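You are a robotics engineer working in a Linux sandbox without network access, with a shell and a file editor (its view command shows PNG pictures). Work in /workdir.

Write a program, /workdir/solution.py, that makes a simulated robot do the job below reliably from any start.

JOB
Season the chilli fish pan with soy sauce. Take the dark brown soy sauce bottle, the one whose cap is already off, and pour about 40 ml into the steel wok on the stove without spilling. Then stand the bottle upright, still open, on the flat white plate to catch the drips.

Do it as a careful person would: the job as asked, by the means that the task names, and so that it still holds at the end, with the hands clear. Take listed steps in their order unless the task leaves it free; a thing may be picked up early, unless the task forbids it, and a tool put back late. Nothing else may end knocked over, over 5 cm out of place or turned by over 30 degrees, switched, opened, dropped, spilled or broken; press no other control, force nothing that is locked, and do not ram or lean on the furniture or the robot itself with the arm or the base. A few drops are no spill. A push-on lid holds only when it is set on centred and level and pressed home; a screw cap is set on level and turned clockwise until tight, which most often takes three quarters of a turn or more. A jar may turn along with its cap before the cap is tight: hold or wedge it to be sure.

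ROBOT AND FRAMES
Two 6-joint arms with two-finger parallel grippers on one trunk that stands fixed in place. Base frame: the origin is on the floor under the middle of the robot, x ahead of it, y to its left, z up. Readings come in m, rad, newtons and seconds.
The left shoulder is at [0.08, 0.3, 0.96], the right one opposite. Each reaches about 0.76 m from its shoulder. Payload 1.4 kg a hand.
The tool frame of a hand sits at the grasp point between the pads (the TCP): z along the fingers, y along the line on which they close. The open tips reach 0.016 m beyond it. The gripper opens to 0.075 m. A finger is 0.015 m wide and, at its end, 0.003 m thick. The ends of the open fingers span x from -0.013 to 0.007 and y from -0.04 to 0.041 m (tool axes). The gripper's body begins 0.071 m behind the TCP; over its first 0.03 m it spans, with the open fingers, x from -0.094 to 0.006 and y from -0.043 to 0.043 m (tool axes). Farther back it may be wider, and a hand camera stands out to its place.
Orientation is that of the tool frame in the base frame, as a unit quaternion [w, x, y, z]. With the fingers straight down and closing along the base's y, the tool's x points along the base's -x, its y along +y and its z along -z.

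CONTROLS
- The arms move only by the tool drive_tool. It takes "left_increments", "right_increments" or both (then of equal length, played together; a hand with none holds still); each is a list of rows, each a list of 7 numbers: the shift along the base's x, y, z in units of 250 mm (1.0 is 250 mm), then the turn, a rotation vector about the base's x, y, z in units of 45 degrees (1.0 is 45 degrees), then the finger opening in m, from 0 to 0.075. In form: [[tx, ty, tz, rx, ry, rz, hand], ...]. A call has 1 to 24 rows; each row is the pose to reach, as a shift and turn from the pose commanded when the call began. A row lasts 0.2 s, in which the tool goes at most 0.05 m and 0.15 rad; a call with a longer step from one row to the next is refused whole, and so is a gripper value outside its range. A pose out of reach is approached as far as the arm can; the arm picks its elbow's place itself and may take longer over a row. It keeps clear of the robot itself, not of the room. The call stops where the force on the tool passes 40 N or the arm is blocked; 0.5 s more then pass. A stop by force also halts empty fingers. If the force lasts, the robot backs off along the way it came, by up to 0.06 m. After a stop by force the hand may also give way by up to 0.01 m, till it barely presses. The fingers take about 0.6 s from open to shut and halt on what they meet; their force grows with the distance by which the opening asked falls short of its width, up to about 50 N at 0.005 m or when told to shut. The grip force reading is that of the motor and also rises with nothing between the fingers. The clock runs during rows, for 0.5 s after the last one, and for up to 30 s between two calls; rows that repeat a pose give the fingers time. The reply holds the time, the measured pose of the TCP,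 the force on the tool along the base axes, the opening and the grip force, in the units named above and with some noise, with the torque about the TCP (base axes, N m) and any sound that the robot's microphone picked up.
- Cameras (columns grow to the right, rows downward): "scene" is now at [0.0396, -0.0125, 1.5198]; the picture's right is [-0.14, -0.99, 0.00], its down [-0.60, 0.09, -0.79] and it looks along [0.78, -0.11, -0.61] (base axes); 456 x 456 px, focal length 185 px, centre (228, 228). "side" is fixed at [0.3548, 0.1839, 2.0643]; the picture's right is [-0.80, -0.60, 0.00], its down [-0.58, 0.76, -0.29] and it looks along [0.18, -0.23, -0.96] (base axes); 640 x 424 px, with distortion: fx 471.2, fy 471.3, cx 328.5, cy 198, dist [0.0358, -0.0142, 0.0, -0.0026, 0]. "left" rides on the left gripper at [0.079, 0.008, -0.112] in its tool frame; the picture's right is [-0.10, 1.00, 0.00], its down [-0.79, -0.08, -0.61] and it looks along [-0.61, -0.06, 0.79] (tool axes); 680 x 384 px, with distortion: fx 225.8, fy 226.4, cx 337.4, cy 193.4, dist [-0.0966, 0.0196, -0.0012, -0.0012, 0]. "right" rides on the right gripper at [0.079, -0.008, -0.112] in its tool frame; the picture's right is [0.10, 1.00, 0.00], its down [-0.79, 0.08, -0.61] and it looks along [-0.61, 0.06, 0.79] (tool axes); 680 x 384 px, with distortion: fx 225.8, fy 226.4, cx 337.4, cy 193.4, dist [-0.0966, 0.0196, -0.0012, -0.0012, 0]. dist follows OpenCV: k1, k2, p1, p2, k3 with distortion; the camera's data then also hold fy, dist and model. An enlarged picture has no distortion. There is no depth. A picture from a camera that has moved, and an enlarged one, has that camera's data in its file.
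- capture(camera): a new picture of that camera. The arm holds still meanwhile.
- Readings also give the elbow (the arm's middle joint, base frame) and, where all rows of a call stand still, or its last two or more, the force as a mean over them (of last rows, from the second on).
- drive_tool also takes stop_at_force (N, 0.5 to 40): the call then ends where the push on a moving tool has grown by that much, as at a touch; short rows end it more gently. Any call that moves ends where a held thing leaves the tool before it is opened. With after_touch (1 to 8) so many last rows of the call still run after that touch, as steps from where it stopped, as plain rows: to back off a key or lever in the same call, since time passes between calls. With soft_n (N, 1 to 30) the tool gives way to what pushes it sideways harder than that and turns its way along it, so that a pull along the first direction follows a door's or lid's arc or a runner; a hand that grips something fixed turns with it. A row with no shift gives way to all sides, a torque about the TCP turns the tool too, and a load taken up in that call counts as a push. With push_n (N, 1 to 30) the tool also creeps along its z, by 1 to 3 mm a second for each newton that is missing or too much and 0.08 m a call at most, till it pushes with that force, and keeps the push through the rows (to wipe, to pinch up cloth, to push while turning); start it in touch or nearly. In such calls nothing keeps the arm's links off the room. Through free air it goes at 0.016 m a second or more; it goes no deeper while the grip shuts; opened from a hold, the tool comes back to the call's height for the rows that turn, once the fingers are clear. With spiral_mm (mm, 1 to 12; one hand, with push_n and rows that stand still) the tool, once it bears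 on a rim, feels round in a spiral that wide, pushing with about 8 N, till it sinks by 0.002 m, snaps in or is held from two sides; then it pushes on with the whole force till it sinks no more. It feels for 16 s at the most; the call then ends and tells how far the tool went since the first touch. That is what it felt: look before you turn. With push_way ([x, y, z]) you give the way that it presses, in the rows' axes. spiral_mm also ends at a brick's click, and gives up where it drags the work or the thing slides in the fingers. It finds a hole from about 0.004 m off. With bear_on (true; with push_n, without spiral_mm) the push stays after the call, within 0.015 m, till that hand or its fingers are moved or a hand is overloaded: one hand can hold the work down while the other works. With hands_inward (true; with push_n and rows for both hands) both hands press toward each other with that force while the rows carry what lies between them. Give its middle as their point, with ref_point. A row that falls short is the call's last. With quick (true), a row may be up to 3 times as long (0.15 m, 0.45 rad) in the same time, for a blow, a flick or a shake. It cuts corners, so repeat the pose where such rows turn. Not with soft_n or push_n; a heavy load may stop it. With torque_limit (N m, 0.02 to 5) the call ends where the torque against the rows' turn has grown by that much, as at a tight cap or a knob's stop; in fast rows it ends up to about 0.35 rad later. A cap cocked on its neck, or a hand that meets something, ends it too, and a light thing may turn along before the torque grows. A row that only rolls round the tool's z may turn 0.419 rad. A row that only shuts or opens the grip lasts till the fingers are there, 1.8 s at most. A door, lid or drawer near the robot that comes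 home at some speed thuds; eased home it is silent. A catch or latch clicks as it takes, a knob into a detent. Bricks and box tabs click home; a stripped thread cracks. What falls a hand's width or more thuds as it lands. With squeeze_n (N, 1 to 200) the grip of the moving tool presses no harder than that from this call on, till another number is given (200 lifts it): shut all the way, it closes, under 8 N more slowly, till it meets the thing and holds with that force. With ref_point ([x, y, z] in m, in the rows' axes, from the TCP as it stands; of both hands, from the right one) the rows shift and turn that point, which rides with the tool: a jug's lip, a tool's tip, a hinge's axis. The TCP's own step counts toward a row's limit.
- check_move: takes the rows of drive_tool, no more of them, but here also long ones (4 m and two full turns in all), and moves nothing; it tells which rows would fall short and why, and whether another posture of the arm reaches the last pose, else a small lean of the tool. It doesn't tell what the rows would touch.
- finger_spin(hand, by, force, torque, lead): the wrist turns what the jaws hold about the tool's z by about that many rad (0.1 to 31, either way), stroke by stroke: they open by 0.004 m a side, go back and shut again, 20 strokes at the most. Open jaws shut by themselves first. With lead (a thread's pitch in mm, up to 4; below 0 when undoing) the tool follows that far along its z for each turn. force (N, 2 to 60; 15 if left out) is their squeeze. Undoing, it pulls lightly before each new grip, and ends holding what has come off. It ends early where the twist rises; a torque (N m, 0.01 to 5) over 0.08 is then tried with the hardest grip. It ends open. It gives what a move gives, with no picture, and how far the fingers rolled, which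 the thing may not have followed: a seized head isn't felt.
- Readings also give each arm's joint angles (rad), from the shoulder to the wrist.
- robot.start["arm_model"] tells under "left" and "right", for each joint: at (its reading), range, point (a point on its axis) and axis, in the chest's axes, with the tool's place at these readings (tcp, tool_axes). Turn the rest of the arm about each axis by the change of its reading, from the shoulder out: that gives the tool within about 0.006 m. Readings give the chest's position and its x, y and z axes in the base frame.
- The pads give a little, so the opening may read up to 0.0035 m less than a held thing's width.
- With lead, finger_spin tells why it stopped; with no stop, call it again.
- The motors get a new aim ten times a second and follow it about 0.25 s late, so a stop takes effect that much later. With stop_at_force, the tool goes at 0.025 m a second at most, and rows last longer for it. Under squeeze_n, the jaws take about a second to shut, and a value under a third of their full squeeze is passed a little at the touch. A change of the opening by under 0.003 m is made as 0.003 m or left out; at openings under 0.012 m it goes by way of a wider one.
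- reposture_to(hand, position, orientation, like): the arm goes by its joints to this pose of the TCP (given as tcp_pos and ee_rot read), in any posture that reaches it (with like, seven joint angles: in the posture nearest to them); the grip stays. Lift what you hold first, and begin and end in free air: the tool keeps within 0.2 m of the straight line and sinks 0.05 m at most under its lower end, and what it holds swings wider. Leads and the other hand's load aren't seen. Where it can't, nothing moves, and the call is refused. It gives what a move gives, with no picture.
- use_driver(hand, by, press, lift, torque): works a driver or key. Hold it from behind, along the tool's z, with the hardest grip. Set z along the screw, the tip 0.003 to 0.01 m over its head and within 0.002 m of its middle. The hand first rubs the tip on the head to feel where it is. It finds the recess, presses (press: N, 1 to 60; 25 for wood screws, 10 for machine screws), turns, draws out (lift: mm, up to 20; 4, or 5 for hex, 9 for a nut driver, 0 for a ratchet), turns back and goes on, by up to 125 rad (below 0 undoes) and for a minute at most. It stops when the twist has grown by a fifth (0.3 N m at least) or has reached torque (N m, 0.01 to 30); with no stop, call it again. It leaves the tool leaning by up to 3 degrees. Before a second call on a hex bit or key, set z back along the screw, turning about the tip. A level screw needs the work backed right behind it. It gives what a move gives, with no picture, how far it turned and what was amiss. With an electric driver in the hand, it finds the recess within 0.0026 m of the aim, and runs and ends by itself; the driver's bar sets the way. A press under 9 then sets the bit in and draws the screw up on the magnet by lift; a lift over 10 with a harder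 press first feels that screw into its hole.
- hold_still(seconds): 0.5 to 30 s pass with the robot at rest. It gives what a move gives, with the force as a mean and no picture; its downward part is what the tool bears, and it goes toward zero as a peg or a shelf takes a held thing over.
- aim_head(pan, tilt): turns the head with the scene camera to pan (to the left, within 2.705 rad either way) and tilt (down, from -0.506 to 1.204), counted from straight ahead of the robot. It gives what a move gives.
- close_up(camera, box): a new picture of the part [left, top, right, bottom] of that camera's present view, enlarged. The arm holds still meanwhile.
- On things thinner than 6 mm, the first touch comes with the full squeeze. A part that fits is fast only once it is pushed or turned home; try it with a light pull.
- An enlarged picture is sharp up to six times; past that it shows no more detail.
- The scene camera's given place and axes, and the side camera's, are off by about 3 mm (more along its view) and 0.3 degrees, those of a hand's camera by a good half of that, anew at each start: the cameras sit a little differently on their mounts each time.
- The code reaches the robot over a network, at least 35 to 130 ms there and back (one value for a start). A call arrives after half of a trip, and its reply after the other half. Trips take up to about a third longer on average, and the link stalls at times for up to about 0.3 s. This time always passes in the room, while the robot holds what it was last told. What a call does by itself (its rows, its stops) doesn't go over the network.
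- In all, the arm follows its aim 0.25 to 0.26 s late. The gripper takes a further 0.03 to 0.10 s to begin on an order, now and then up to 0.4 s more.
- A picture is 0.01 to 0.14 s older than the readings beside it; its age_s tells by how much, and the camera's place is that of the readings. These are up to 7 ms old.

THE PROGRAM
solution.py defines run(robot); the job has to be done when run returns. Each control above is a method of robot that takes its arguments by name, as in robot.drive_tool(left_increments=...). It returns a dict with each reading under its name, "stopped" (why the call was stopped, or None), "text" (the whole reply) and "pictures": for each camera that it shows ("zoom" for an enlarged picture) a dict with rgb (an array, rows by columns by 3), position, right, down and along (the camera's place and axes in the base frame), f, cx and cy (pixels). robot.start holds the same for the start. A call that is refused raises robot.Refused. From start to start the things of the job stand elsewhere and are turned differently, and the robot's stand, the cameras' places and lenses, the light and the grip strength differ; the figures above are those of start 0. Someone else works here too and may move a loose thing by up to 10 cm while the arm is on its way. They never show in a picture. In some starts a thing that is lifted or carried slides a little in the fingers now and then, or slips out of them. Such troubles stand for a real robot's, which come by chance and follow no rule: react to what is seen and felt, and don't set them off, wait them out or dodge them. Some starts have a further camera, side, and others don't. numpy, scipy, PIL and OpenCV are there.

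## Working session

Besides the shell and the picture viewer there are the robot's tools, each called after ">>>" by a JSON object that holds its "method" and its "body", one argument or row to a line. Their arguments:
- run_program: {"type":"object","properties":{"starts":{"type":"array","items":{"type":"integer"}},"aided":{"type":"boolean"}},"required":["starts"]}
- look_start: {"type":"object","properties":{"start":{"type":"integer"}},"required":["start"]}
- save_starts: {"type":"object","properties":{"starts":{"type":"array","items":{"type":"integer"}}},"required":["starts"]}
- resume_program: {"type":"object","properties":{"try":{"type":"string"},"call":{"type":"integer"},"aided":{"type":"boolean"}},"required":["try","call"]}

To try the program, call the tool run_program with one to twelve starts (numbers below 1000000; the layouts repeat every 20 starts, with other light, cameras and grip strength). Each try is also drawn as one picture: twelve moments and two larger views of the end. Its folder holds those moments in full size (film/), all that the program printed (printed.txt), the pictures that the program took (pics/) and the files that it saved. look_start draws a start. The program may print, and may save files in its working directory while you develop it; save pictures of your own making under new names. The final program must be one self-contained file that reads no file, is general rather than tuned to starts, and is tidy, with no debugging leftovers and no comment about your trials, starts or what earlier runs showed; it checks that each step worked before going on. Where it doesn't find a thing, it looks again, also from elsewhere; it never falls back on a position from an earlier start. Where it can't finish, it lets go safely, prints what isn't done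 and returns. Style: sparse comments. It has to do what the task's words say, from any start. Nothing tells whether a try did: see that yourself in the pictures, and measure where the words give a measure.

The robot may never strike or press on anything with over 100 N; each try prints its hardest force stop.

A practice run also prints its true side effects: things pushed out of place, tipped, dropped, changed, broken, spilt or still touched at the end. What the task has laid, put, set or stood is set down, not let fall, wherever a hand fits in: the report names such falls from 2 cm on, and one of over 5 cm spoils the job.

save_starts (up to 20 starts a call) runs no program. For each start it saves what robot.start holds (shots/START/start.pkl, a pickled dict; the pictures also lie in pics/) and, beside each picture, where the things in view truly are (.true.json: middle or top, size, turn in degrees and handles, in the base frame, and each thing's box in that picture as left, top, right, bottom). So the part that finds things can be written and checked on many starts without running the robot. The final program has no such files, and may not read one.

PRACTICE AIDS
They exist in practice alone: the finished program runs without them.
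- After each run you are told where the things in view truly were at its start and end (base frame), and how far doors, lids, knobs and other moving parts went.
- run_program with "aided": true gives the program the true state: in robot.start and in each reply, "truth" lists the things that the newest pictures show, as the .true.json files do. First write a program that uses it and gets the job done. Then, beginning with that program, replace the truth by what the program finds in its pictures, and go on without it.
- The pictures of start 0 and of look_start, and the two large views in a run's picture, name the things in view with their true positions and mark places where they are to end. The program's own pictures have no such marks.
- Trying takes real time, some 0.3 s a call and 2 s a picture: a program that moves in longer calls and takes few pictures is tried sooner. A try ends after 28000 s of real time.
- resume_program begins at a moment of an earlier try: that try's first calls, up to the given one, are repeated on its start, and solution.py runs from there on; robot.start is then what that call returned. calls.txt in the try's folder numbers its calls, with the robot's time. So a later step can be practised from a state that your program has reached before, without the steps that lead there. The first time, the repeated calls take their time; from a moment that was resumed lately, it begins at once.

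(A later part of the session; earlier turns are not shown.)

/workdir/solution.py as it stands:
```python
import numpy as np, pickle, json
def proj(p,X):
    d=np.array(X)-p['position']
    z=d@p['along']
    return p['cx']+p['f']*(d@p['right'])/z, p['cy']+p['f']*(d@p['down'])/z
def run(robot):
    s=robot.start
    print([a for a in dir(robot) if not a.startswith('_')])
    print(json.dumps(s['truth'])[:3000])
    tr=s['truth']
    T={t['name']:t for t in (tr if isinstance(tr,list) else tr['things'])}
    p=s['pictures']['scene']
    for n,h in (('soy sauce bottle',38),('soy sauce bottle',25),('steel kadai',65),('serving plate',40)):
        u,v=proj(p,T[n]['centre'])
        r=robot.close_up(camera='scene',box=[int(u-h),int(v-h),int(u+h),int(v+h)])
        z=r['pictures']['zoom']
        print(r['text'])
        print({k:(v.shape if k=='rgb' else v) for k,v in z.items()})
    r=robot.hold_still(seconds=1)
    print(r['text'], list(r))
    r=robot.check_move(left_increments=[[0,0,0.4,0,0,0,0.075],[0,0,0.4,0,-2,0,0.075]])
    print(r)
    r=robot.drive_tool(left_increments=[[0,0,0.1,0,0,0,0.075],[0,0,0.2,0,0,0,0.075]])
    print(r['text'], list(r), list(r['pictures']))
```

```bash
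cd /workdir; ls runs/002_start1 runs/002_start1/*/; cat runs/002_start1/calls.txt; cut -c1-400 runs/002_start1/printed.txt | head -60; python3 - <<'E'
from PIL import Image
import glob
fs=[sorted(glob.glob(f'/workdir/runs/002_start{s}/pics/*zoom*.png')) for s in (1,2,3)]
print(fs[0], Image.open(fs[0][0]).size)
W=Image.new('RGB',(456*4,456*3))
for r,f in enumerate(fs):
    for c,x in enumerate(f): W.paste(Image.open(x).resize((456,456)),(c*456,r*456))
W.save('/workdir/dev/z.png')
E
```

```text
runs/002_start1:
calls.txt
film
film.png
pics
printed.txt
solution.py

runs/002_start1/film/:
00_0s.png
01_0s.png
02_0s.png
03_0s.png
04_0s.png
05_0s.png
06_3s.png
07_3s.png
08_3s.png
09_3s.png
10_3s.png
11_3s.png

runs/002_start1/pics/:
000_left.json
000_left.png
000_right.json
000_right.png
000_scene.json
000_scene.png
000_side.json
000_side.png
001_zoom.json
001_zoom.png
002_zoom.json
002_zoom.png
003_zoom.json
003_zoom.png
004_zoom.json
004_zoom.png
1 0.1 s close_up
2 0.2 s close_up
3 0.2 s close_up
4 0.3 s close_up
5 1.9 s hold_still
6 2.0 s check_move
7 2.7 s drive_tool
['Refused', 'start']
[{"name": "soy sauce bottle", "centre": [0.424, 0.162, 0.994], "size": [0.051, 0.051, 0.168], "yaw": 2.0, "tilt": 0, "foot_top_z": [0.91, 1.078]}, {"name": "steel kadai", "centre": [0.672, -0.06, 1.076], "size": [0.385, 0.298, 0.11], "yaw": -89.0, "tilt": 0, "foot_top_z": [1.021, 1.131], "handles": [[0.676, -0.241, 1.124], [0.668, 0.121, 1.124]]}, {"name": "serving plate", "centre": [0.584, 0.268,
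6.00 times; it has an f, cx and cy of its own
{'position': array([0.0391, 0.0074, 1.5172]), 'right': array([ 0.086 , -0.9963,  0.    ]), 'down': array([-0.632 , -0.0545, -0.7731]), 'along': array([ 0.7702,  0.0665, -0.6343]), 'f': 1378.2, 'cx': 492.0, 'cy': -96.0, 'age_s': 0.05, 'rgb': (456, 456, 3)}
9.12 times; it has an f, cx and cy of its own
{'position': array([0.0391, 0.0074, 1.5172]), 'right': array([ 0.086 , -0.9963,  0.    ]), 'down': array([-0.632 , -0.0545, -0.7731]), 'along': array([ 0.7702,  0.0665, -0.6343]), 'f': 2094.8, 'cx': 629.3, 'cy': -264.5, 'age_s': 0.03, 'rgb': (456, 456, 3)}
3.51 times; it has an f, cx and cy of its own
{'position': array([0.0391, 0.0074, 1.5172]), 'right': array([ 0.086 , -0.9963,  0.    ]), 'down': array([-0.632 , -0.0545, -0.7731]), 'along': array([ 0.7702,  0.0665, -0.6343]), 'f': 805.7, 'cx': 101.7, 'cy': 287.6, 'age_s': 0.033, 'rgb': (456, 456, 3)}
5.70 times; it has an f, cx and cy of its own
{'position': array([0.0391, 0.0074, 1.5172]), 'right': array([ 0.086 , -0.9963,  0.    ]), 'down': array([-0.632 , -0.0545, -0.7731]), 'along': array([ 0.7702,  0.0665, -0.6343]), 'f': 1309.2, 'cx': 570.0, 'cy': 62.7, 'age_s': 0.036, 'rgb': (456, 456, 3)}
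clock: 1.9
left_tcp_pos: [0.2383, 0.4611, 1.0343]
left_ee_rot: [0.004, -0.002, 1.0, -0.001]
left_ft_force: [-0.1, -0.7, -0.3]
left_mean force: [0.0, 0.08, 0.15]
left_wrist_torque: [0.01, 0.03, 0.0]
left_finger_gap: 0.0751
left_grasp_force: 0.1
left_joint angles: [-0.632, 0.023, 0.0, 1.585, 1.529, 1.566, -0.628]
left_elbow: [0.081, 0.3152, 1.224]
right_tcp_pos: [0.3068, -0.2976, 0.8845]
right_ee_rot: [0.003, -0.004, 1.0, 0.006]
right_ft_force: [0.6, 1.3, -0.5]
right_mean force: [-0.32, 0.27, -0.07]
right_wrist_torque: [-0.01, 0.02, -0.02]
right_finger_gap: 0.0751
right_grasp_force: 0.1
right_joint angles: [0.002, 0.138, 0.0, 2.065, 0.932, 1.559, -0.005]
right_elbow: [0.116, -0.3001, 1.2211]
chest position: [-0.0003, -0.0, 0.9599]
chest axes: [[1.0, 0.0, 0.0], [0.0, 1.0, 0.0], [0.0, 0.0, 1.0]]
head pan, tilt: [0.086, 0.688] ['stopped', 'text', 'clock', 'left_tcp_pos', 'left_ee_rot', 'left_ft_force', 'left_mean force', 'left_wrist_torque', 'left_finger_gap', 'left_grasp_force', 'left_joint angles', 'left_elbow', 'right_tcp_pos', 'right_ee_rot', 'right_ft_force', 'right_mean force', 'right_wrist_torque', 'right_finger_gap', 'right_grasp_force', 'right_joint angles', 'right_elbow', 'chest 
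{'stopped': None, 'text': 'left hand would fall short: row 1, 2 (row 1: joint 4 at its end (1 is at the shoulder); short by 0.099 m and 0.0 rad; another posture of the arm reaches the last pose)', 'left hand would fall short': 'row 1, 2 (row 1: joint 4 at its end (1 is at the shoulder); short by 0.099 m and 0.0 rad; another posture of the arm reaches the last pose)', 'truth': [{'name': 'soy sauce 
clock: 2.7
left_tcp_pos: [0.2381, 0.4609, 1.0344]
left_ee_rot: [0.003, -0.002, 1.0, -0.001]
left_ft_force: [-0.7, 0.0, -1.3]
left_wrist_torque: [0.02, -0.03, 0.0]
left_finger_gap: 0.0751
left_grasp_force: 0.1
left_joint angles: [-0.632, 0.023, 0.0, 1.585, 1.529, 1.566, -0.628]
left_elbow: [0.081, 0.3152, 1.224]
left hand out of reach, approached as far as the arm can: row 1 (row 1: joint 4 at its end (1 is at the shoulder); short by 0.024 m and 0.0 rad)
right_tcp_pos: [0.3068, -0.2976, 0.8845]
right_ee_rot: [0.003, -0.004, 1.0, 0.006]
right_ft_force: [-0.8, 0.0, -0.8]
right_wrist_torque: [-0.02, -0.03, 0.03]
right_finger_gap: 0.0751
right_grasp_force: 0.1
right_joint angles: [0.002, 0.138, 0.0, 2.065, 0.932, 1.559, -0.005]
right_elbow: [0.117, -0.3001, 1.221]
left joints allow a turn about the tool's z of: [1.047, -2.618]
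chest position: [-0.0003, -0.0, 0.9599]
chest axes: [[1.0, 0.0, 0.0], [0.0, 1.0, 0.0], [0.0, 0.0, 1.0]]
head pan, tilt: [0.086, 0.688] ['stopped', 'text', 'clock', 'left_tcp_pos', 'left_ee_rot', 'left_ft_force', 'left_wrist_torque', 'left_finger_gap', 'left_grasp_force', 'left_joint angles', 'left_elbow', 'left hand out of reach, approached as far as the arm can', 'right_tcp_pos', 'right_ee_rot', 'right_ft_force', 'right_wrist_torque', 'right_finger_gap', 'right_grasp_force', 'right_joint angles', '
['/workdir/runs/002_start1/pics/001_zoom.png', '/workdir/runs/002_start1/pics/002_zoom.png', '/workdir/runs/002_start1/pics/003_zoom.png', '/workdir/runs/002_start1/pics/004_zoom.png'] (456, 456)
```

View /workdir/dev/z.png

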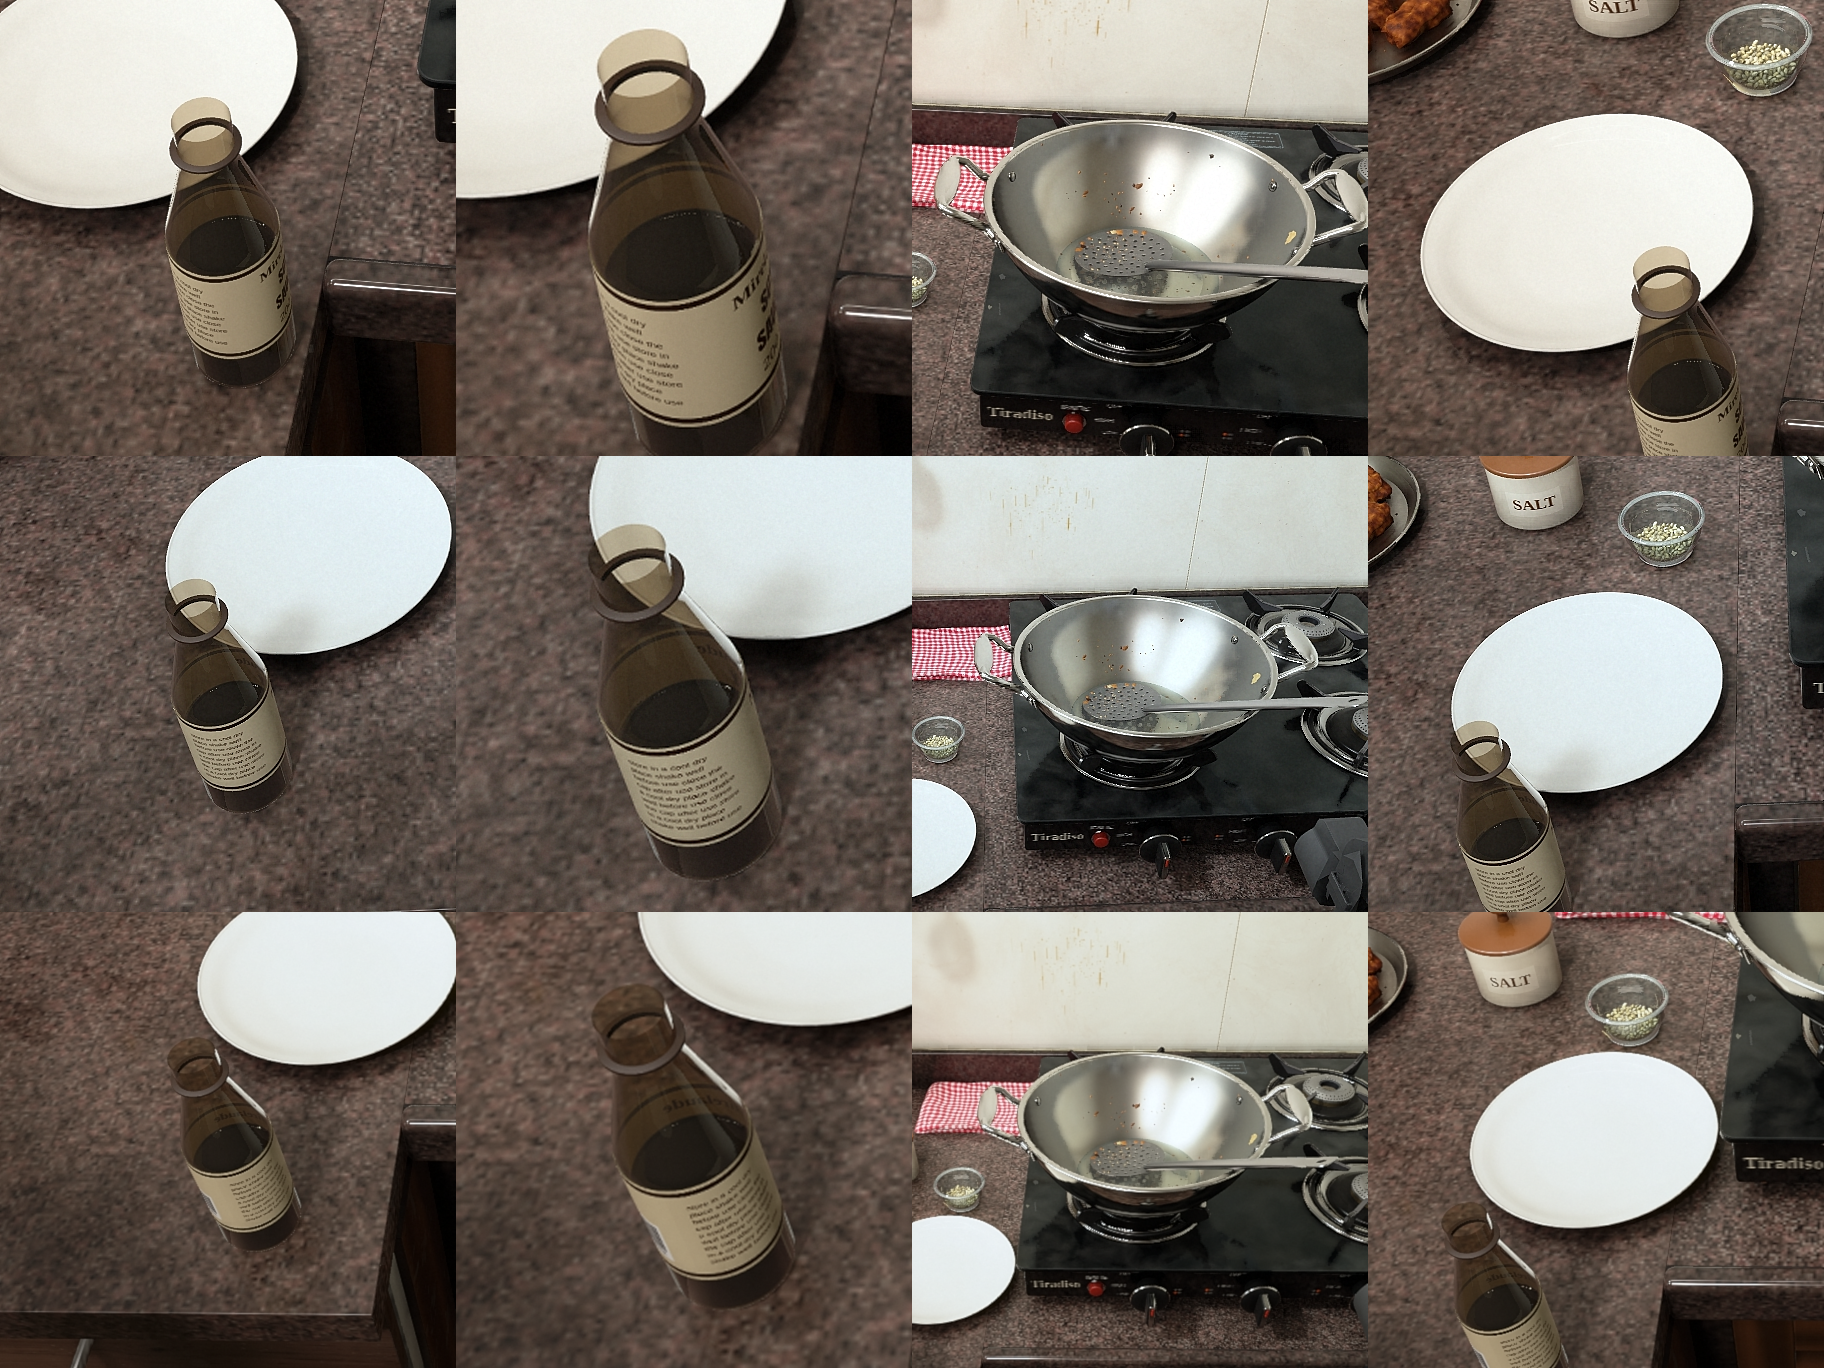

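```bash
cd /workdir; cat > dev/kin.py <<'E'
import numpy as np
from scipy.spatial.transform import Rotation as Rot
UP = np.array([0.0, 0.0, 1.0])
def rot(v): return Rot.from_rotvec(v).as_matrix()
def rotvec(R): return Rot.from_matrix(R).as_rotvec()
def unit(v): return np.asarray(v,float)/np.linalg.norm(v)
def hand_rot(heading,pitch):
    h=np.array([np.cos(heading),np.sin(heading),0])
    z=h*np.cos(pitch)-UP*np.sin(pitch)
    y=np.cross(UP,h)
    return np.column_stack([np.cross(y,z),y,z])
class Chain:
    def __init__(s,start,side):
        m=start['arm_model'][side]
        C=np.array(start['chest axes']).T; o=np.array(start['chest position'])
        s.use=[i for i,a in enumerate(m['axis']) if np.linalg.norm(a)>0.5]
        s.at=np.array(m['at'])[s.use]
        s.lo,s.hi=np.array(m['range'])[s.use].T
        s.points=np.array(m['point'])[s.use]@C.T+o
        s.axes=np.array([unit(C@m['axis'][i]) for i in s.use])
        s.tcp=C@m['tcp']+o
        s.R=Rot.from_matrix(C@np.array(m['tool_axes']).T).as_matrix()
    def fk(s,q):
        R=np.eye(3);t=np.zeros(3);P=[];A=[]
        for p,a,T in zip(s.points,s.axes,Rot.from_rotvec(s.axes*(q-s.at)[:,None]).as_matrix()):
            P.append(R@p+t);A.append(R@a)
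            t=t+R@(p-T@p);R=R@T
        return R@s.tcp+t,R@s.R,np.array(P),np.array(A)
    def ik(s,p,R,q):
        q=np.array(q,float)
        for _ in range(60):
            p0,R0,P,A=s.fk(q)
            e=np.r_[p-p0,0.25*rotvec(R@R0.T)]
            if np.linalg.norm(e)<2e-4: return q
            J=np.vstack([np.cross(A,p0-P).T,0.25*A.T])
            d=np.linalg.solve(J.T@J+1e-4*np.eye(6),J.T@e)
            q=np.clip(q+d*min(1,0.4/np.abs(d).max()),s.lo,s.hi)
        return None
E
cat > dev/t1.py <<'E'
import sys; sys.path.insert(0,'dev')
from kin import *
import pickle,json
np.set_printoptions(precision=2,suppress=True)
for s in [0,1,2,6,7,8,10,14,16,17]:
    d=pickle.load(open(f'shots/{s}/start.pkl','rb'))
    T={t['name']:np.array(t['centre']) for t in json.load(open(f'shots/{s}/pics/000_scene.true.json'))['things']}
    b,w,pl=T['soy sauce bottle'],T['steel kadai'],T['serving plate']
    side='left' if w[1]>-0.3 else 'right'
    c=Chain(d,side); base=c.points[0]
    az=lambda p: np.arctan2(p[1]-base[1],p[0]-base[0])
    th=np.radians(25)
    seed=np.array([0,0,2,0.3,1.57,0])
    print(s,side)
    R=hand_rot(az(b),th); g=np.r_[b[:2],0.995]
    print('  grasp',c.ik(g,R,seed),'pre',c.ik(g-0.08*R[:,2],R,seed),'place',c.ik(np.r_[pl[:2],1.0],hand_rot(az(pl),th),seed))
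    for sg in (1,-1):
      for dpsi in (0,-0.3*sg,-0.6*sg):
        psi=az(w)+dpsi; h=np.array([np.cos(psi),np.sin(psi),0])
        R0=hand_rot(psi,th); Rt=rot(h*sg*np.radians(85)); a=Rt@UP
        R=rot(a*sg*np.radians(25))@Rt@R0
        p=np.r_[w[:2],1.19]-0.03*a-0.083*a
        q=c.ik(p,R,np.r_[seed[:5],1.4*sg*(-1 if side=='left' else 1)])
        print('  pour',sg,dpsi,R[:,2],q)
E
python3 dev/t1.py
```

```text
0 left
  grasp [ 0.5  -0.27  2.39 -0.12  1.57  0.  ] pre [ 0.5  -0.63  2.45  0.18  1.57  0.  ] place [ 0.25  0.56  1.42  0.03  1.57 -0.  ]
  pour 1 0 [ 0.94 -0.05  0.34] None
  pour 1 -0.3 [ 0.88 -0.32  0.34] None
  pour 1 -0.6 [ 0.75 -0.57  0.34] None
  pour -1 0 [ 0.46 -0.82  0.34] None
  pour -1 0.3 [ 0.68 -0.65  0.34] None
  pour -1 0.6 [ 0.84 -0.42  0.34] None
1 left
  grasp [ 0.36 -0.27  2.39 -0.12  1.57  0.  ] pre [ 0.36 -0.62  2.45  0.18  1.57  0.  ] place [ 0.06  0.25  1.86 -0.1   1.57  0.  ]
  pour 1 0 [ 0.94 -0.02  0.34] None
  pour 1 -0.3 [ 0.89 -0.3   0.34] None
  pour 1 -0.6 [ 0.76 -0.55  0.34] None
  pour -1 0 [ 0.48 -0.81  0.34] None
  pour -1 0.3 [ 0.7  -0.63  0.34] None
  pour -1 0.6 [ 0.85 -0.4   0.34] None
2 left
  grasp [ 0.39 -0.33  2.44 -0.1   1.57 -0.  ] pre [ 0.39 -0.7   2.48  0.23  1.57 -0.  ] place [ 0.3   0.32  1.77 -0.08  1.57 -0.  ]
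  pour 1 0 [ 0.93 -0.13  0.34] None
  pour 1 -0.3 [ 0.85 -0.4   0.34] None
  pour 1 -0.6 [ 0.69 -0.63  0.34] None
  pour -1 0 [ 0.38 -0.86  0.34] None
  pour -1 0.3 [ 0.62 -0.71  0.34] None
  pour -1 0.6 [ 0.8  -0.49  0.34] None
6 right
  grasp [ 0.44  0.12  2.04 -0.15  1.57 -0.  ] pre [ 0.44 -0.2   2.2   0.    1.57 -0.  ] place [ 0.08  0.13  2.01 -0.13  1.57 -0.  ]
  pour 1 0 [ 0.94 -0.02  0.34] [-0.54  0.01  2.3  -1.13  1.09  1.48]
  pour 1 -0.3 [ 0.89 -0.3   0.34] [-0.42  0.02  2.27 -1.07  1.48  1.33]
  pour 1 -0.6 [ 0.76 -0.55  0.34] [-0.33  0.1   2.19 -1.08  1.84  1.19]
  pour -1 0 [ 0.48 -0.81  0.34] [-0.52  0.01  2.29 -1.13  2.05 -1.48]
  pour -1 0.3 [ 0.7  -0.63  0.34] [-0.63  0.02  2.27 -1.07  1.66 -1.33]
  pour -1 0.6 [ 0.85 -0.4   0.34] [-0.73  0.1   2.19 -1.08  1.3  -1.19]
7 right
  grasp [ 0.48  0.4   1.68 -0.07  1.57 -0.  ] pre [ 0.48  0.1   1.92 -0.01  1.57  0.  ] place [ 0.15  0.41  1.64 -0.04  1.57 -0.  ]
  pour 1 0 [0.94 0.08 0.34] [-0.43  0.06  2.24 -1.13  1.09  1.48]
  pour 1 -0.3 [ 0.92 -0.2   0.34] [-0.32  0.07  2.21 -1.07  1.47  1.33]
  pour 1 -0.6 [ 0.82 -0.46  0.34] [-0.23  0.15  2.13 -1.07  1.84  1.19]
  pour -1 0 [ 0.57 -0.75  0.34] [-0.41  0.06  2.24 -1.13  2.05 -1.48]
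  pour -1 0.3 [ 0.76 -0.55  0.34] [-0.52  0.07  2.21 -1.07  1.67 -1.33]
  pour -1 0.6 [ 0.89 -0.3   0.34] [-0.61  0.14  2.13 -1.07  1.31 -1.19]
8 left
  grasp [ 0.33 -0.66  2.6   0.07  1.57 -0.  ] pre [ 0.33 -1.03  2.54  0.49  1.57 -0.  ] place [ 0.23  0.32  1.77 -0.08  1.57 -0.  ]
  pour 1 0 [ 0.94 -0.08  0.34] None
  pour 1 -0.3 [ 0.87 -0.35  0.34] None
  pour 1 -0.6 [ 0.73 -0.59  0.34] None
  pour -1 0 [ 0.43 -0.83  0.34] None
  pour -1 0.3 [ 0.66 -0.67  0.34] None
  pour -1 0.6 [ 0.83 -0.45  0.34] None
10 left
  grasp [ 0.26 -0.71  2.61  0.1   1.57 -0.  ] pre [ 0.26 -1.07  2.54  0.53  1.57 -0.  ] place [ 0.05  0.24  1.88 -0.11  1.57 -0.  ]
  pour 1 0 [ 0.94 -0.02  0.34] None
  pour 1 -0.3 [ 0.89 -0.3   0.34] None
  pour 1 -0.6 [ 0.76 -0.55  0.34] None
  pour -1 0 [ 0.48 -0.81  0.34] None
  pour -1 0.3 [ 0.7  -0.63  0.34] None
  pour -1 0.6 [ 0.85 -0.4   0.34] None
14 left
  grasp [ 0.1  -0.41  2.49 -0.07  1.57  0.  ] pre [ 0.1  -0.78  2.5   0.29  1.57  0.  ] place [ 0.02  0.27  1.83 -0.1   1.57  0.  ]
  pour 1 0 [ 0.94 -0.02  0.34] None
  pour 1 -0.3 [ 0.89 -0.3   0.34] None
  pour 1 -0.6 [ 0.76 -0.55  0.34] None
  pour -1 0 [ 0.48 -0.81  0.34] None
  pour -1 0.3 [ 0.7  -0.63  0.34] None
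  pour -1 0.6 [ 0.85 -0.4   0.34] None
16 right
  grasp [ 0.44  0.37  1.72 -0.08  1.57  0.  ] pre [ 0.44  0.07  1.95 -0.02  1.57  0.  ] place [0.22 0.66 1.25 0.09 1.57 0.  ]
  pour 1 0 [0.92 0.17 0.34] [-0.33  0.13  2.16 -1.12  1.09  1.48]
  pour 1 -0.3 [ 0.93 -0.11  0.34] [-0.23  0.15  2.13 -1.06  1.47  1.33]
  pour 1 -0.6 [ 0.86 -0.38  0.34] [-0.14  0.22  2.05 -1.06  1.83  1.2 ]
  pour -1 0 [ 0.64 -0.69  0.34] [-0.31  0.13  2.16 -1.12  2.05 -1.48]
  pour -1 0.3 [ 0.81 -0.47  0.34] [-0.41  0.15  2.13 -1.06  1.67 -1.33]
  pour -1 0.6 [ 0.91 -0.21  0.34] [-0.5   0.22  2.05 -1.06  1.32 -1.2 ]
17 right
  grasp [ 0.47 -0.01  2.17 -0.16  1.57 -0.  ] pre [ 0.47 -0.34  2.3   0.04  1.57 -0.  ] place [ 0.03  0.44  1.61 -0.04  1.57 -0.  ]
  pour 1 0 [0.94 0.05 0.34] [-0.46  0.23  2.04 -1.1   1.09  1.48]
  pour 1 -0.3 [ 0.91 -0.23  0.34] [-0.37  0.24  2.01 -1.04  1.46  1.33]
  pour 1 -0.6 [ 0.8  -0.49  0.34] [-0.29  0.31  1.93 -1.03  1.82  1.2 ]
  pour -1 0 [ 0.54 -0.77  0.34] [-0.45  0.23  2.04 -1.1   2.05 -1.48]
  pour -1 0.3 [ 0.74 -0.58  0.34] [-0.55  0.24  2.01 -1.04  1.68 -1.33]
  pour -1 0.6 [ 0.88 -0.33  0.34] [-0.62  0.31  1.93 -1.03  1.33 -1.2 ]
```

```bash
cd /workdir; cat > dev/exp1.py <<'E'
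import pickle
LOG=[]
class Arm:
    def __init__(s,robot,side):
        s.robot=robot;s.side=side;s.chain=Chain(robot.start,side);s.note(robot.start);s.gap=0.075
    def note(s,r):
        s.r=r
        s.p=np.array(r[s.side+'_tcp_pos']);w,x,y,z=r[s.side+'_ee_rot']
        s.R=Rot.from_quat([x,y,z,w]).as_matrix()
        s.q=np.array(r[s.side+'_joint angles'])[s.chain.use]
        return r
    def rows(s,poses,**kw):
        p0,R0=s.p,s.R
        for i in range(0,len(poses),20):
            ch=poses[i:i+20]
            rows=[[*((p-p0)/0.25),*(rotvec(R@R0.T)/(np.pi/4)),s.gap] for p,R in ch]
            r=s.note(s.robot.drive_tool(**{s.side+'_increments':[[float(v) for v in x] for x in rows]},**kw))
            ex={k:v for k,v in r.items() if 'reach' in k or 'sound' in k}
            if r['stopped'] or ex: print('!!',r['stopped'],ex)
            p0,R0=ch[-1]
        return r
    def line(s,p,R,dp=0.03,dr=0.1,**kw):
        v=rotvec(R@s.R.T)
        n=int(max(1,np.ceil(np.linalg.norm(p-s.p)/dp),np.ceil(np.linalg.norm(v)/dr)))
        r=s.rows([(s.p+(p-s.p)*t,rot(v*t)@s.R) for t in np.arange(1,n+1)/n],**kw)
        print('t %.1f err'%r['clock'],((s.p-p)*1000).round(1),np.degrees(rotvec(s.R@R.T)).round(1),'q',s.q,'F',r[s.side+'_ft_force'])
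        return r
def proj(p,X):
    d=np.array(X)-p['position']
    z=d@p['along']
    return p['cx']+p['f']*(d@p['right'])/z, p['cy']+p['f']*(d@p['down'])/z
def run(robot):
    s=robot.start
    T={t['name']:np.array(t['centre']) for t in s['truth']}
    b,w,pl=T['soy sauce bottle'],T['steel kadai'],T['serving plate']
    side='left' if w[1]>-0.3 else 'right'
    A=Arm(robot,side); base=A.chain.points[0]
    az=lambda p: np.arctan2(p[1]-base[1],p[0]-base[0])
    th=np.radians(25)
    cnt=[0]
    def rec(tag,r):
        cnt[0]+=1
        bt=[t for t in r['truth'] if t['name']=='soy sauce bottle']
        LOG.append((cnt[0],tag,{k:v for k,v in r.items() if k!='pictures'},A.p,A.R,A.q))
        pickle.dump(LOG,open('log.pkl','wb'))
        if bt: print(cnt[0],tag,{k:v for k,v in bt[0].items() if k not in('name','size')})
    def zoom(cam,X,h):
        u,v=proj(s['pictures'][cam],X)
        rec('zoom '+cam,robot.close_up(camera=cam,box=[int(u-h),int(v-h),int(u+h),int(v+h)]))
    def hand(): rec('hand',robot.capture(camera=side))
    zoom('scene',b,38)
    a0=az(A.p); r0=np.linalg.norm((A.p-base)[:2])
    A.line(np.r_[A.p[:2],1.17],hand_rot(a0,th))
    R=hand_rot(az(b),th); g=np.r_[b[:2],0.995]
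    pre=g-0.085*R[:,2]
    A.line(np.r_[pre[:2],1.17],R)
    A.line(pre,R); A.line(pre,R)
    hand()
    A.line(g,R,dp=0.015); A.line(g,R)
    hand()
    A.gap=0.0
    r=A.rows([(A.p,A.R)]*6,squeeze_n=200); print('gap',r[side+'_finger_gap'],r[side+'_grasp_force'])
    hand()
    A.line(g+[0,0,0.22],R)
    hand(); zoom('scene',A.p,50)
    psi=az(w)-0.3; h=np.array([np.cos(psi),np.sin(psi),0])
    R0=hand_rot(psi,th)
    lip=np.r_[w[:2]-0.05*unit((w-base)[:2]),1.205]
    def pose(phi):
        Rt=rot(h*np.radians(phi)); a=Rt@UP
        return lip-0.083*a,Rt@R0
    p,Rr=pose(0); p[2]=1.25; p[:2]-=0.08*h[:2]
    A.line(p,Rr)
    p,Rr=pose(55);p[2]+=0.04
    A.line(p,Rr)
    for phi in (62,68,72,75,77,79,81,83,85):
        A.line(*pose(phi),dr=0.02)
        print('phi',phi,'read',np.degrees(np.arccos((A.R@R0.T@UP)[2])))
        hand(); zoom('side',lip,80); zoom('scene',lip-[0,0,0.05],50)
    p,Rr=pose(55);p[2]+=0.04
    A.line(p,Rr)
    p,Rr=pose(0); p[2]=1.25; p[:2]-=0.08*h[:2]
    A.line(p,Rr)
    zoom('side',w,80); zoom('scene',w,50)
    R=hand_rot(az(pl),th)
    A.line(np.r_[pl[:2]-0.05*R[:2,2],1.25],R)
    A.line(np.r_[pl[:2],1.03],R)
    for z in (1.015,1.01,1.005,1.0,0.995):
        A.line(np.r_[pl[:2],z],R,dp=0.005)
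        hand()
    A.gap=0.075
    A.rows([(A.p,A.R)]*4)
    A.line(A.p-0.1*R[:,2],R)
    A.line(np.r_[base[:2]+0.25*np.array([np.cos(0.5),np.sin(0.5)]),1.17],hand_rot(0.5,th))
    zoom('scene',np.r_[pl[:2],1.0],38)
E
cat dev/kin.py dev/exp1.py > solution.py
```

```text
(no output)
```

>>> {"method": "run_program", "body": {
  "starts": [1],
  "aided": true
}}

```text
start 1: the program ran to its end; ended at 63 s after 74 calls; force stops 0; side effects: none; picture: runs/003_start1/film.png
truly, at the start (base frame, m): soy sauce bottle middle [0.424, 0.162, 0.994], turned 2.0 degrees; steel kadai middle [0.672, -0.06, 1.076], turned -89.0 degrees; serving plate middle [0.584, 0.268, 0.92], turned 168.0 degrees; back right burner knob middle [0.522, -0.338, 0.954], turned to 0.0 degrees (shut 0.0, open 170.0); back left burner knob middle [0.522, -0.205, 0.954], turned to 0.0 degrees (shut 0.0, open 170.0); front right burner knob middle [0.522, -0.471, 0.954], turned to 0.0 degrees (shut 0.0, open 170.0); bottle cap middle [0.5, 0.5, 0.918], turned -90.0 degrees; front left burner knob middle [0.522, -0.072, 0.954], turned to 0.0 degrees (shut 0.0, open 170.0); tablespoon middle [0.48, 0.7, 0.919], turned -90.0 degrees; igniter button middle [0.54, -0.007, 0.951], slid to -0.0 (shut 0.0, open 0.006); pan support middle [0.667, -0.375, 1.012], turned -41.0 degrees; small burner head middle [0.667, -0.375, 1.008], turned -40.0 degrees; top drawer unit drawer middle [0.562, 0.435, 0.779], slid to 0.0 (shut 0.0, open 0.475); steel skimmer middle [0.608, -0.115, 1.103], turned -142.0 degrees
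truly, at the end (base frame, m): soy sauce bottle middle [0.578, 0.269, 1.0], turned 19.0 degrees; steel kadai middle [0.672, -0.06, 1.076], turned -89.0 degrees; serving plate middle [0.584, 0.268, 0.92], turned 168.0 degrees; back right burner knob middle [0.522, -0.338, 0.954], turned to 0.0 degrees (shut 0.0, open 170.0); back left burner knob middle [0.522, -0.205, 0.954], turned to 0.0 degrees (shut 0.0, open 170.0); front right burner knob middle [0.522, -0.471, 0.954], turned to 0.0 degrees (shut 0.0, open 170.0); front left burner knob middle [0.522, -0.072, 0.954], turned to 0.0 degrees (shut 0.0, open 170.0); bottle cap middle [0.5, 0.5, 0.918], turned -90.0 degrees; igniter button middle [0.54, -0.007, 0.951], slid to -0.0 (shut 0.0, open 0.006); pan support middle [0.667, -0.375, 1.012], turned -41.0 degrees; small burner head middle [0.667, -0.375, 1.008], turned -40.0 degrees; tablespoon middle [0.48, 0.7, 0.919], turned -90.0 degrees; steel skimmer middle [0.607, -0.115, 1.103], turned -142.0 degrees
truly, parts that move: back right burner knob turns from 0 (shut) to 170 (open) degrees: 0 at the start, 0 to 0 on the way, 0 at the end; back left burner knob turns from 0 (shut) to 170 (open) degrees: 0 at the start, 0 to 0 on the way, 0 at the end; front right burner knob turns from 0 (shut) to 170 (open) degrees: 0 at the start, 0 to 0 on the way, 0 at the end; front left burner knob turns from 0 (shut) to 170 (open) degrees: 0 at the start, 0 to 0 on the way, 0 at the end; igniter button slides from 0 (shut) to 6 (open) mm: -0 at the start, -0 to -0 on the way, -0 at the end; top drawer unit drawer slides from 0 (shut) to 475 (open) mm: 0 at the start, 0 to 0 on the way, 0 at the end
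, 'yaw': -40.0, 'tilt': 85, 'foot_top_z': [1.153, 1.232]}
!! None {'left hand out of reach, approached as far as the arm can': 'row 4 (row 4: the arm is stretched; short by 0.003 m and 0.087 rad)'}
t 44.4 err [-1.6 11.1 20.7] [  9.9 -13.4   1.6] q [ 0.513  0.951  0.257  0.468  1.689 -1.251] F [0.6, 0.4, -0.6]
!! None {'left hand out of reach, approached as far as the arm can': 'row 1 (row 1: the arm is stretched; short by 0.004 m and 0.052 rad)'}
t 45.1 err [101.4  -4.2 -44.3] [ 46.3 -50.8   1.8] q [ 0.515  0.935  0.3    0.475  1.684 -1.21 ] F [4.8, -2.8, -1.1]
34 zoom side {'centre': [0.677, 0.021, 1.199], 'yaw': -33.0, 'tilt': 69, 'foot_top_z': [1.138, 1.259]}
35 zoom scene {'centre': [0.677, 0.021, 1.199], 'yaw': -33.0, 'tilt': 69, 'foot_top_z': [1.138, 1.259]}
!! None {'left hand out of reach, approached as far as the arm can': "row 14 (row 14: the arm can't take that pose from this posture; short by 0.006 m and 0.035 rad)"}
t 48.9 err [-5.5 -4.9 15.6] [ 3.2 -0.1  2. ] q [ 0.108  0.464  0.354  1.192  1.67  -0.016] F [-4.0, 1.5, -4.9]
t 51.2 err [-4.9 -0.8 -0.6] [-0.2  0.2  0.1] q [0.063 0.204 1.794 0.014 1.573 0.005] F [0.0, -1.3, 0.8]
t 52.6 err [ 0.2 -0.5  2. ] [-0.3  0.   0.1] q [ 0.061  0.232  1.813 -0.037  1.571  0.005] F [0.6, -0.1, 2.0]
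36 hand {'centre': [0.581, 0.267, 1.013], 'yaw': 20.0, 'tilt': 6, 'foot_top_z': [0.926, 1.1]}
t 53.7 err [-0.3  1.2 -0.5] [-0.4  0.   0. ] q [ 0.058  0.236  1.84  -0.068  1.567  0.003] F [0.3, -0.5, 0.9]
37 hand {'centre': [0.58, 0.268, 1.005], 'yaw': 20.0, 'tilt': 6, 'foot_top_z': [0.918, 1.092]}
t 54.5 err [ 1.4 -0.5  1.2] [-0.1 -0.4 -0.1] q [ 0.061  0.244  1.847 -0.091  1.569  0.   ] F [4.4, 0.0, 2.1]
38 hand {'centre': [0.582, 0.268, 1.002], 'yaw': 20.0, 'tilt': 6, 'foot_top_z': [0.915, 1.089]}
t 55.6 err [2.3 0.3 5.8] [-0.1 -0.9  0. ] q [ 0.059  0.244  1.857 -0.11   1.569  0.   ] F [1.9, -0.5, 1.3]
39 hand {'centre': [0.583, 0.268, 1.001], 'yaw': 20.0, 'tilt': 5, 'foot_top_z': [0.915, 1.088]}
t 57.0 err [3.6 0.7 9.9] [-0.2 -1.9  0. ] q [ 0.058  0.246  1.873 -0.147  1.567 -0.002] F [-4.4, -0.7, 1.9]
40 hand {'centre': [0.584, 0.268, 1.001], 'yaw': 19.0, 'tilt': 4, 'foot_top_z': [0.915, 1.088]}
t 60.1 err [ 1.7  1.6 -8.2] [ 0.1  0.4 -0.1] q [ 0.054 -0.106  2.08   0.038  1.564 -0.005] F [5.9, -0.9, 0.6]
t 62.7 err [-0.4  0.8 -4.9] [-0.3  0.9  0.3] q [-0.501 -0.705  1.885  0.841  1.576 -0.002] F [1.6, -2.1, -4.0]
41 zoom scene {'centre': [0.578, 0.269, 1.0], 'yaw': 19.0, 'tilt': 0, 'foot_top_z': [0.916, 1.084]}
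```

```bash
cd /workdir; head -62 runs/003_start1/printed.txt | cut -c1-170; ls runs/003_start1/pics | grep png | tr '\n' ' '
```

```text
1 zoom scene {'centre': [0.424, 0.162, 0.994], 'yaw': 2.0, 'tilt': 0, 'foot_top_z': [0.91, 1.078]}
t 3.7 err [-1.4 -1.1  0.4] [-0.2  0.  -0.2] q [-0.745 -0.738  1.876  0.871  1.555 -0.005] F [0.4, 1.2, 1.3]
t 6.4 err [-0.7  3.8 -4.8] [0.3 0.5 0.9] q [ 0.356 -0.515  1.834  0.698  1.58   0.003] F [-2.2, 1.7, -4.8]
t 8.0 err [ 2.8 -2.4  6. ] [-0.1 -0.2 -0.4] q [ 0.363 -0.635  2.428  0.208  1.564 -0.003] F [3.5, 1.1, 2.3]
t 8.8 err [-0.2 -0.3 -1.1] [-0.  -0.1 -0.3] q [ 0.36  -0.649  2.457  0.197  1.562 -0.003] F [2.2, -0.8, 1.0]
2 hand {'centre': [0.424, 0.162, 0.994], 'yaw': 2.0, 'tilt': 0, 'foot_top_z': [0.91, 1.078]}
t 10.6 err [-4.1  1.2 -4.2] [ 0.2  0.5 -0.2] q [ 0.361 -0.278  2.412 -0.119  1.566 -0.003] F [-3.8, 0.4, -1.5]
t 11.4 err [ 2.1 -0.2  1.8] [-0.2 -0.6  0.1] q [ 0.361 -0.264  2.391 -0.131  1.571  0.   ] F [0.0, -1.0, 1.7]
3 hand {'centre': [0.424, 0.162, 0.994], 'yaw': 2.0, 'tilt': 0, 'foot_top_z': [0.91, 1.078]}
gap 0.0496 56.8
4 hand {'centre': [0.424, 0.162, 0.994], 'yaw': 2.0, 'tilt': 0, 'foot_top_z': [0.91, 1.078]}
t 15.7 err [ -1.8   1.8 -10.7] [0.7 1.9 0.2] q [ 0.361 -0.161  1.421  0.782  1.573  0.   ] F [-3.5, 4.2, -9.9]
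5 hand {'centre': [0.419, 0.165, 1.201], 'yaw': 2.0, 'tilt': 3, 'foot_top_z': [1.115, 1.286]}
6 zoom scene {'centre': [0.419, 0.165, 1.201], 'yaw': 2.0, 'tilt': 3, 'foot_top_z': [1.115, 1.286]}
!! None {'left hand out of reach, approached as far as the arm can': "row 6 (row 6: the arm can't take that pose from this posture; short by 0.021 m and 0.052 rad)"}
t 17.7 err [-50.   51.2 -17.7] [-0.1  1.  10.5] q [ 0.38   0.595  0.307  1.133  1.323 -0.108] F [-4.2, 1.7, -3.5]
!! None {'left hand out of reach, approached as far as the arm can': "row 1 (row 1: the arm can't take that pose from this posture; short by 0.01 m and 0.052 rad)"}
t 18.5 err [-150.9   62.    32.9] [-38.7  37.    9. ] q [ 0.387  0.614  0.286  1.134  1.33  -0.148] F [-0.9, 0.7, -1.8]
t 31.1 err [-2.2 -5.5  0.3] [ 0.1  1.5 -2.9] q [ 0.496  0.991  0.26   0.543  1.574 -1.11 ] F [-0.3, -0.6, 1.0]
phi 62 read 60.98804835950128
7 hand {'centre': [0.68, 0.009, 1.16], 'yaw': -35.0, 'tilt': 62, 'foot_top_z': [1.092, 1.228]}
8 zoom side {'centre': [0.68, 0.009, 1.16], 'yaw': -35.0, 'tilt': 62, 'foot_top_z': [1.092, 1.228]}
9 zoom scene {'centre': [0.68, 0.009, 1.16], 'yaw': -35.0, 'tilt': 62, 'foot_top_z': [1.092, 1.228]}
t 33.3 err [  3.2 -15.4 -22.1] [ 0.6  1.6 -2.5] q [ 0.511  0.901  0.555  0.304  1.613 -1.21 ] F [-3.0, -1.2, -2.1]
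phi 68 read 67.16589964786387
10 hand {'centre': [0.688, -0.002, 1.146], 'yaw': -37.0, 'tilt': 68, 'foot_top_z': [1.084, 1.207]}
11 zoom side {'centre': [0.688, -0.002, 1.146], 'yaw': -37.0, 'tilt': 68, 'foot_top_z': [1.084, 1.207]}
12 zoom scene {'centre': [0.688, -0.002, 1.146], 'yaw': -37.0, 'tilt': 68, 'foot_top_z': [1.084, 1.207]}
t 35.1 err [ 6.7  7.8 -5.8] [0.8 0.4 1.5] q [ 0.494  0.866  0.585  0.262  1.677 -1.279] F [3.2, -1.7, -0.6]
phi 72 read 72.24180052438821
13 hand {'centre': [0.694, 0.025, 1.168], 'yaw': -34.0, 'tilt': 73, 'foot_top_z': [1.112, 1.223]}
14 zoom side {'centre': [0.694, 0.026, 1.168], 'yaw': -34.0, 'tilt': 73, 'foot_top_z': [1.112, 1.223]}
15 zoom scene {'centre': [0.694, 0.026, 1.168], 'yaw': -34.0, 'tilt': 73, 'foot_top_z': [1.112, 1.223]}
t 36.5 err [ 2.8  6.7 -0.3] [0.1 0.2 1.1] q [ 0.497  0.827  0.654  0.202  1.679 -1.321] F [8.5, -3.2, 1.8]
phi 75 read 74.96997230966554
16 hand {'centre': [0.692, 0.027, 1.176], 'yaw': -35.0, 'tilt': 76, 'foot_top_z': [1.124, 1.229]}
17 zoom side {'centre': [0.692, 0.027, 1.176], 'yaw': -35.0, 'tilt': 76, 'foot_top_z': [1.124, 1.229]}
18 zoom scene {'centre': [0.692, 0.027, 1.177], 'yaw': -35.0, 'tilt': 76, 'foot_top_z': [1.124, 1.229]}
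t 37.9 err [-0.2  0.5  2.4] [-0.1 -0.2 -0. ] q [ 0.504  0.819  0.674  0.173  1.669 -1.354] F [11.5, -5.2, 0.3]
phi 77 read 77.0824712929966
19 hand {'centre': [0.69, 0.021, 1.182], 'yaw': -37.0, 'tilt': 78, 'foot_top_z': [1.132, 1.232]}
20 zoom side {'centre': [0.69, 0.021, 1.182], 'yaw': -37.0, 'tilt': 78, 'foot_top_z': [1.132, 1.232]}
21 zoom scene {'centre': [0.69, 0.021, 1.182], 'yaw': -37.0, 'tilt': 78, 'foot_top_z': [1.132, 1.232]}
t 39.1 err [ 0.2 -0.6  1.6] [-0.2 -0.1 -0.3] q [ 0.504  0.813  0.693  0.143  1.669 -1.386] F [7.9, -3.7, 1.2]
phi 79 read 78.88395249298095
22 hand {'centre': [0.691, 0.02, 1.184], 'yaw': -38.0, 'tilt': 79, 'foot_top_z': [1.137, 1.232]}
23 zoom side {'centre': [0.691, 0.02, 1.184], 'yaw': -38.0, 'tilt': 79, 'foot_top_z': [1.137, 1.232]}
24 zoom scene {'centre': [0.69, 0.02, 1.184], 'yaw': -38.0, 'tilt': 79, 'foot_top_z': [1.137, 1.232]}
t 40.3 err [ 0.  -1.1 -1. ] [-0.1 -0.1 -0.3] q [ 0.506  0.803  0.73   0.103  1.672 -1.421] F [15.4, -7.6, 2.9]
phi 81 read 81.04469278988198
25 hand {'centre': [0.691, 0.02, 1.184], 'yaw': -39.0, 'tilt': 82, 'foot_top_z': [1.139, 1.229]}
26 zoom side {'centre': [0.691, 0.02, 1.184], 'yaw': -39.0, 'tilt': 82, 'foot_top_z': [1.139, 1.229]}
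27 zoom scene {'centre': [0.691, 0.02, 1.184], 'yaw': -39.0, 'tilt': 82, 'foot_top_z': [1.139, 1.229]}
t 41.5 err [ 0.  -0.2 -0.7] [ 0.2  0.  -0.5] q [ 0.504  0.798  0.745  0.082  1.67  -1.459] F [15.3, -9.1, 3.7]
phi 83 read 83.1445351283588
28 hand {'centre': [0.691, 0.02, 1.187], 'yaw': -40.0, 'tilt': 84, 'foot_top_z': [1.145, 1.229]}
29 zoom side {'centre': [0.691, 0.02, 1.187], 'yaw': -40.0, 'tilt': 84, 'foot_top_z': [1.145, 1.229]}
30 zoom scene {'centre': [0.691, 0.02, 1.187], 'yaw': -40.0, 'tilt': 84, 'foot_top_z': [1.145, 1.229]}
t 42.7 err [ 0.6 -0.1  1. ] [-0.3 -0.1 -0.1] q [ 0.506  0.798  0.749  0.058  1.679 -1.485] F [6.3, -2.0, -0.3]
phi 85 read 84.87462058102531
31 hand {'centre': [0.692, 0.021, 1.193], 'yaw': -40.0, 'tilt': 85, 'foot_top_z': [1.153, 1.232]}
32 zoom side {'centre': [0.692, 0.021, 1.193], 'yaw': -40.0, 'tilt': 85, 'foot_top_z': [1.153, 1.232]}
000_left.png 000_right.png 000_scene.png 000_side.png 001_zoom.png 007_left.png 010_left.png 013_left.png 015_left.png 016_zoom.png 025_left.png 026_zoom.png 027_zoom.png 029_left.png 030_zoom.png 031_zoom.png 033_left.png 034_zoom.png 035_zoom.png 038_left.png 039_zoom.png 040_zoom.png 042_left.png 043_zoom.png 044_zoom.png 046_left.png 047_zoom.png 048_zoom.png 050_left.png 051_zoom.png 052_zoom.png 055_left.png 056_zoom.png 057_zoom.png 059_left.png 060_zoom.png 061_zoom.png 064_zoom.png 065_zoom.png 070_left.png 072_left.png 075_left.png 077_left.png 079_left.png 084_zoom.png 
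```

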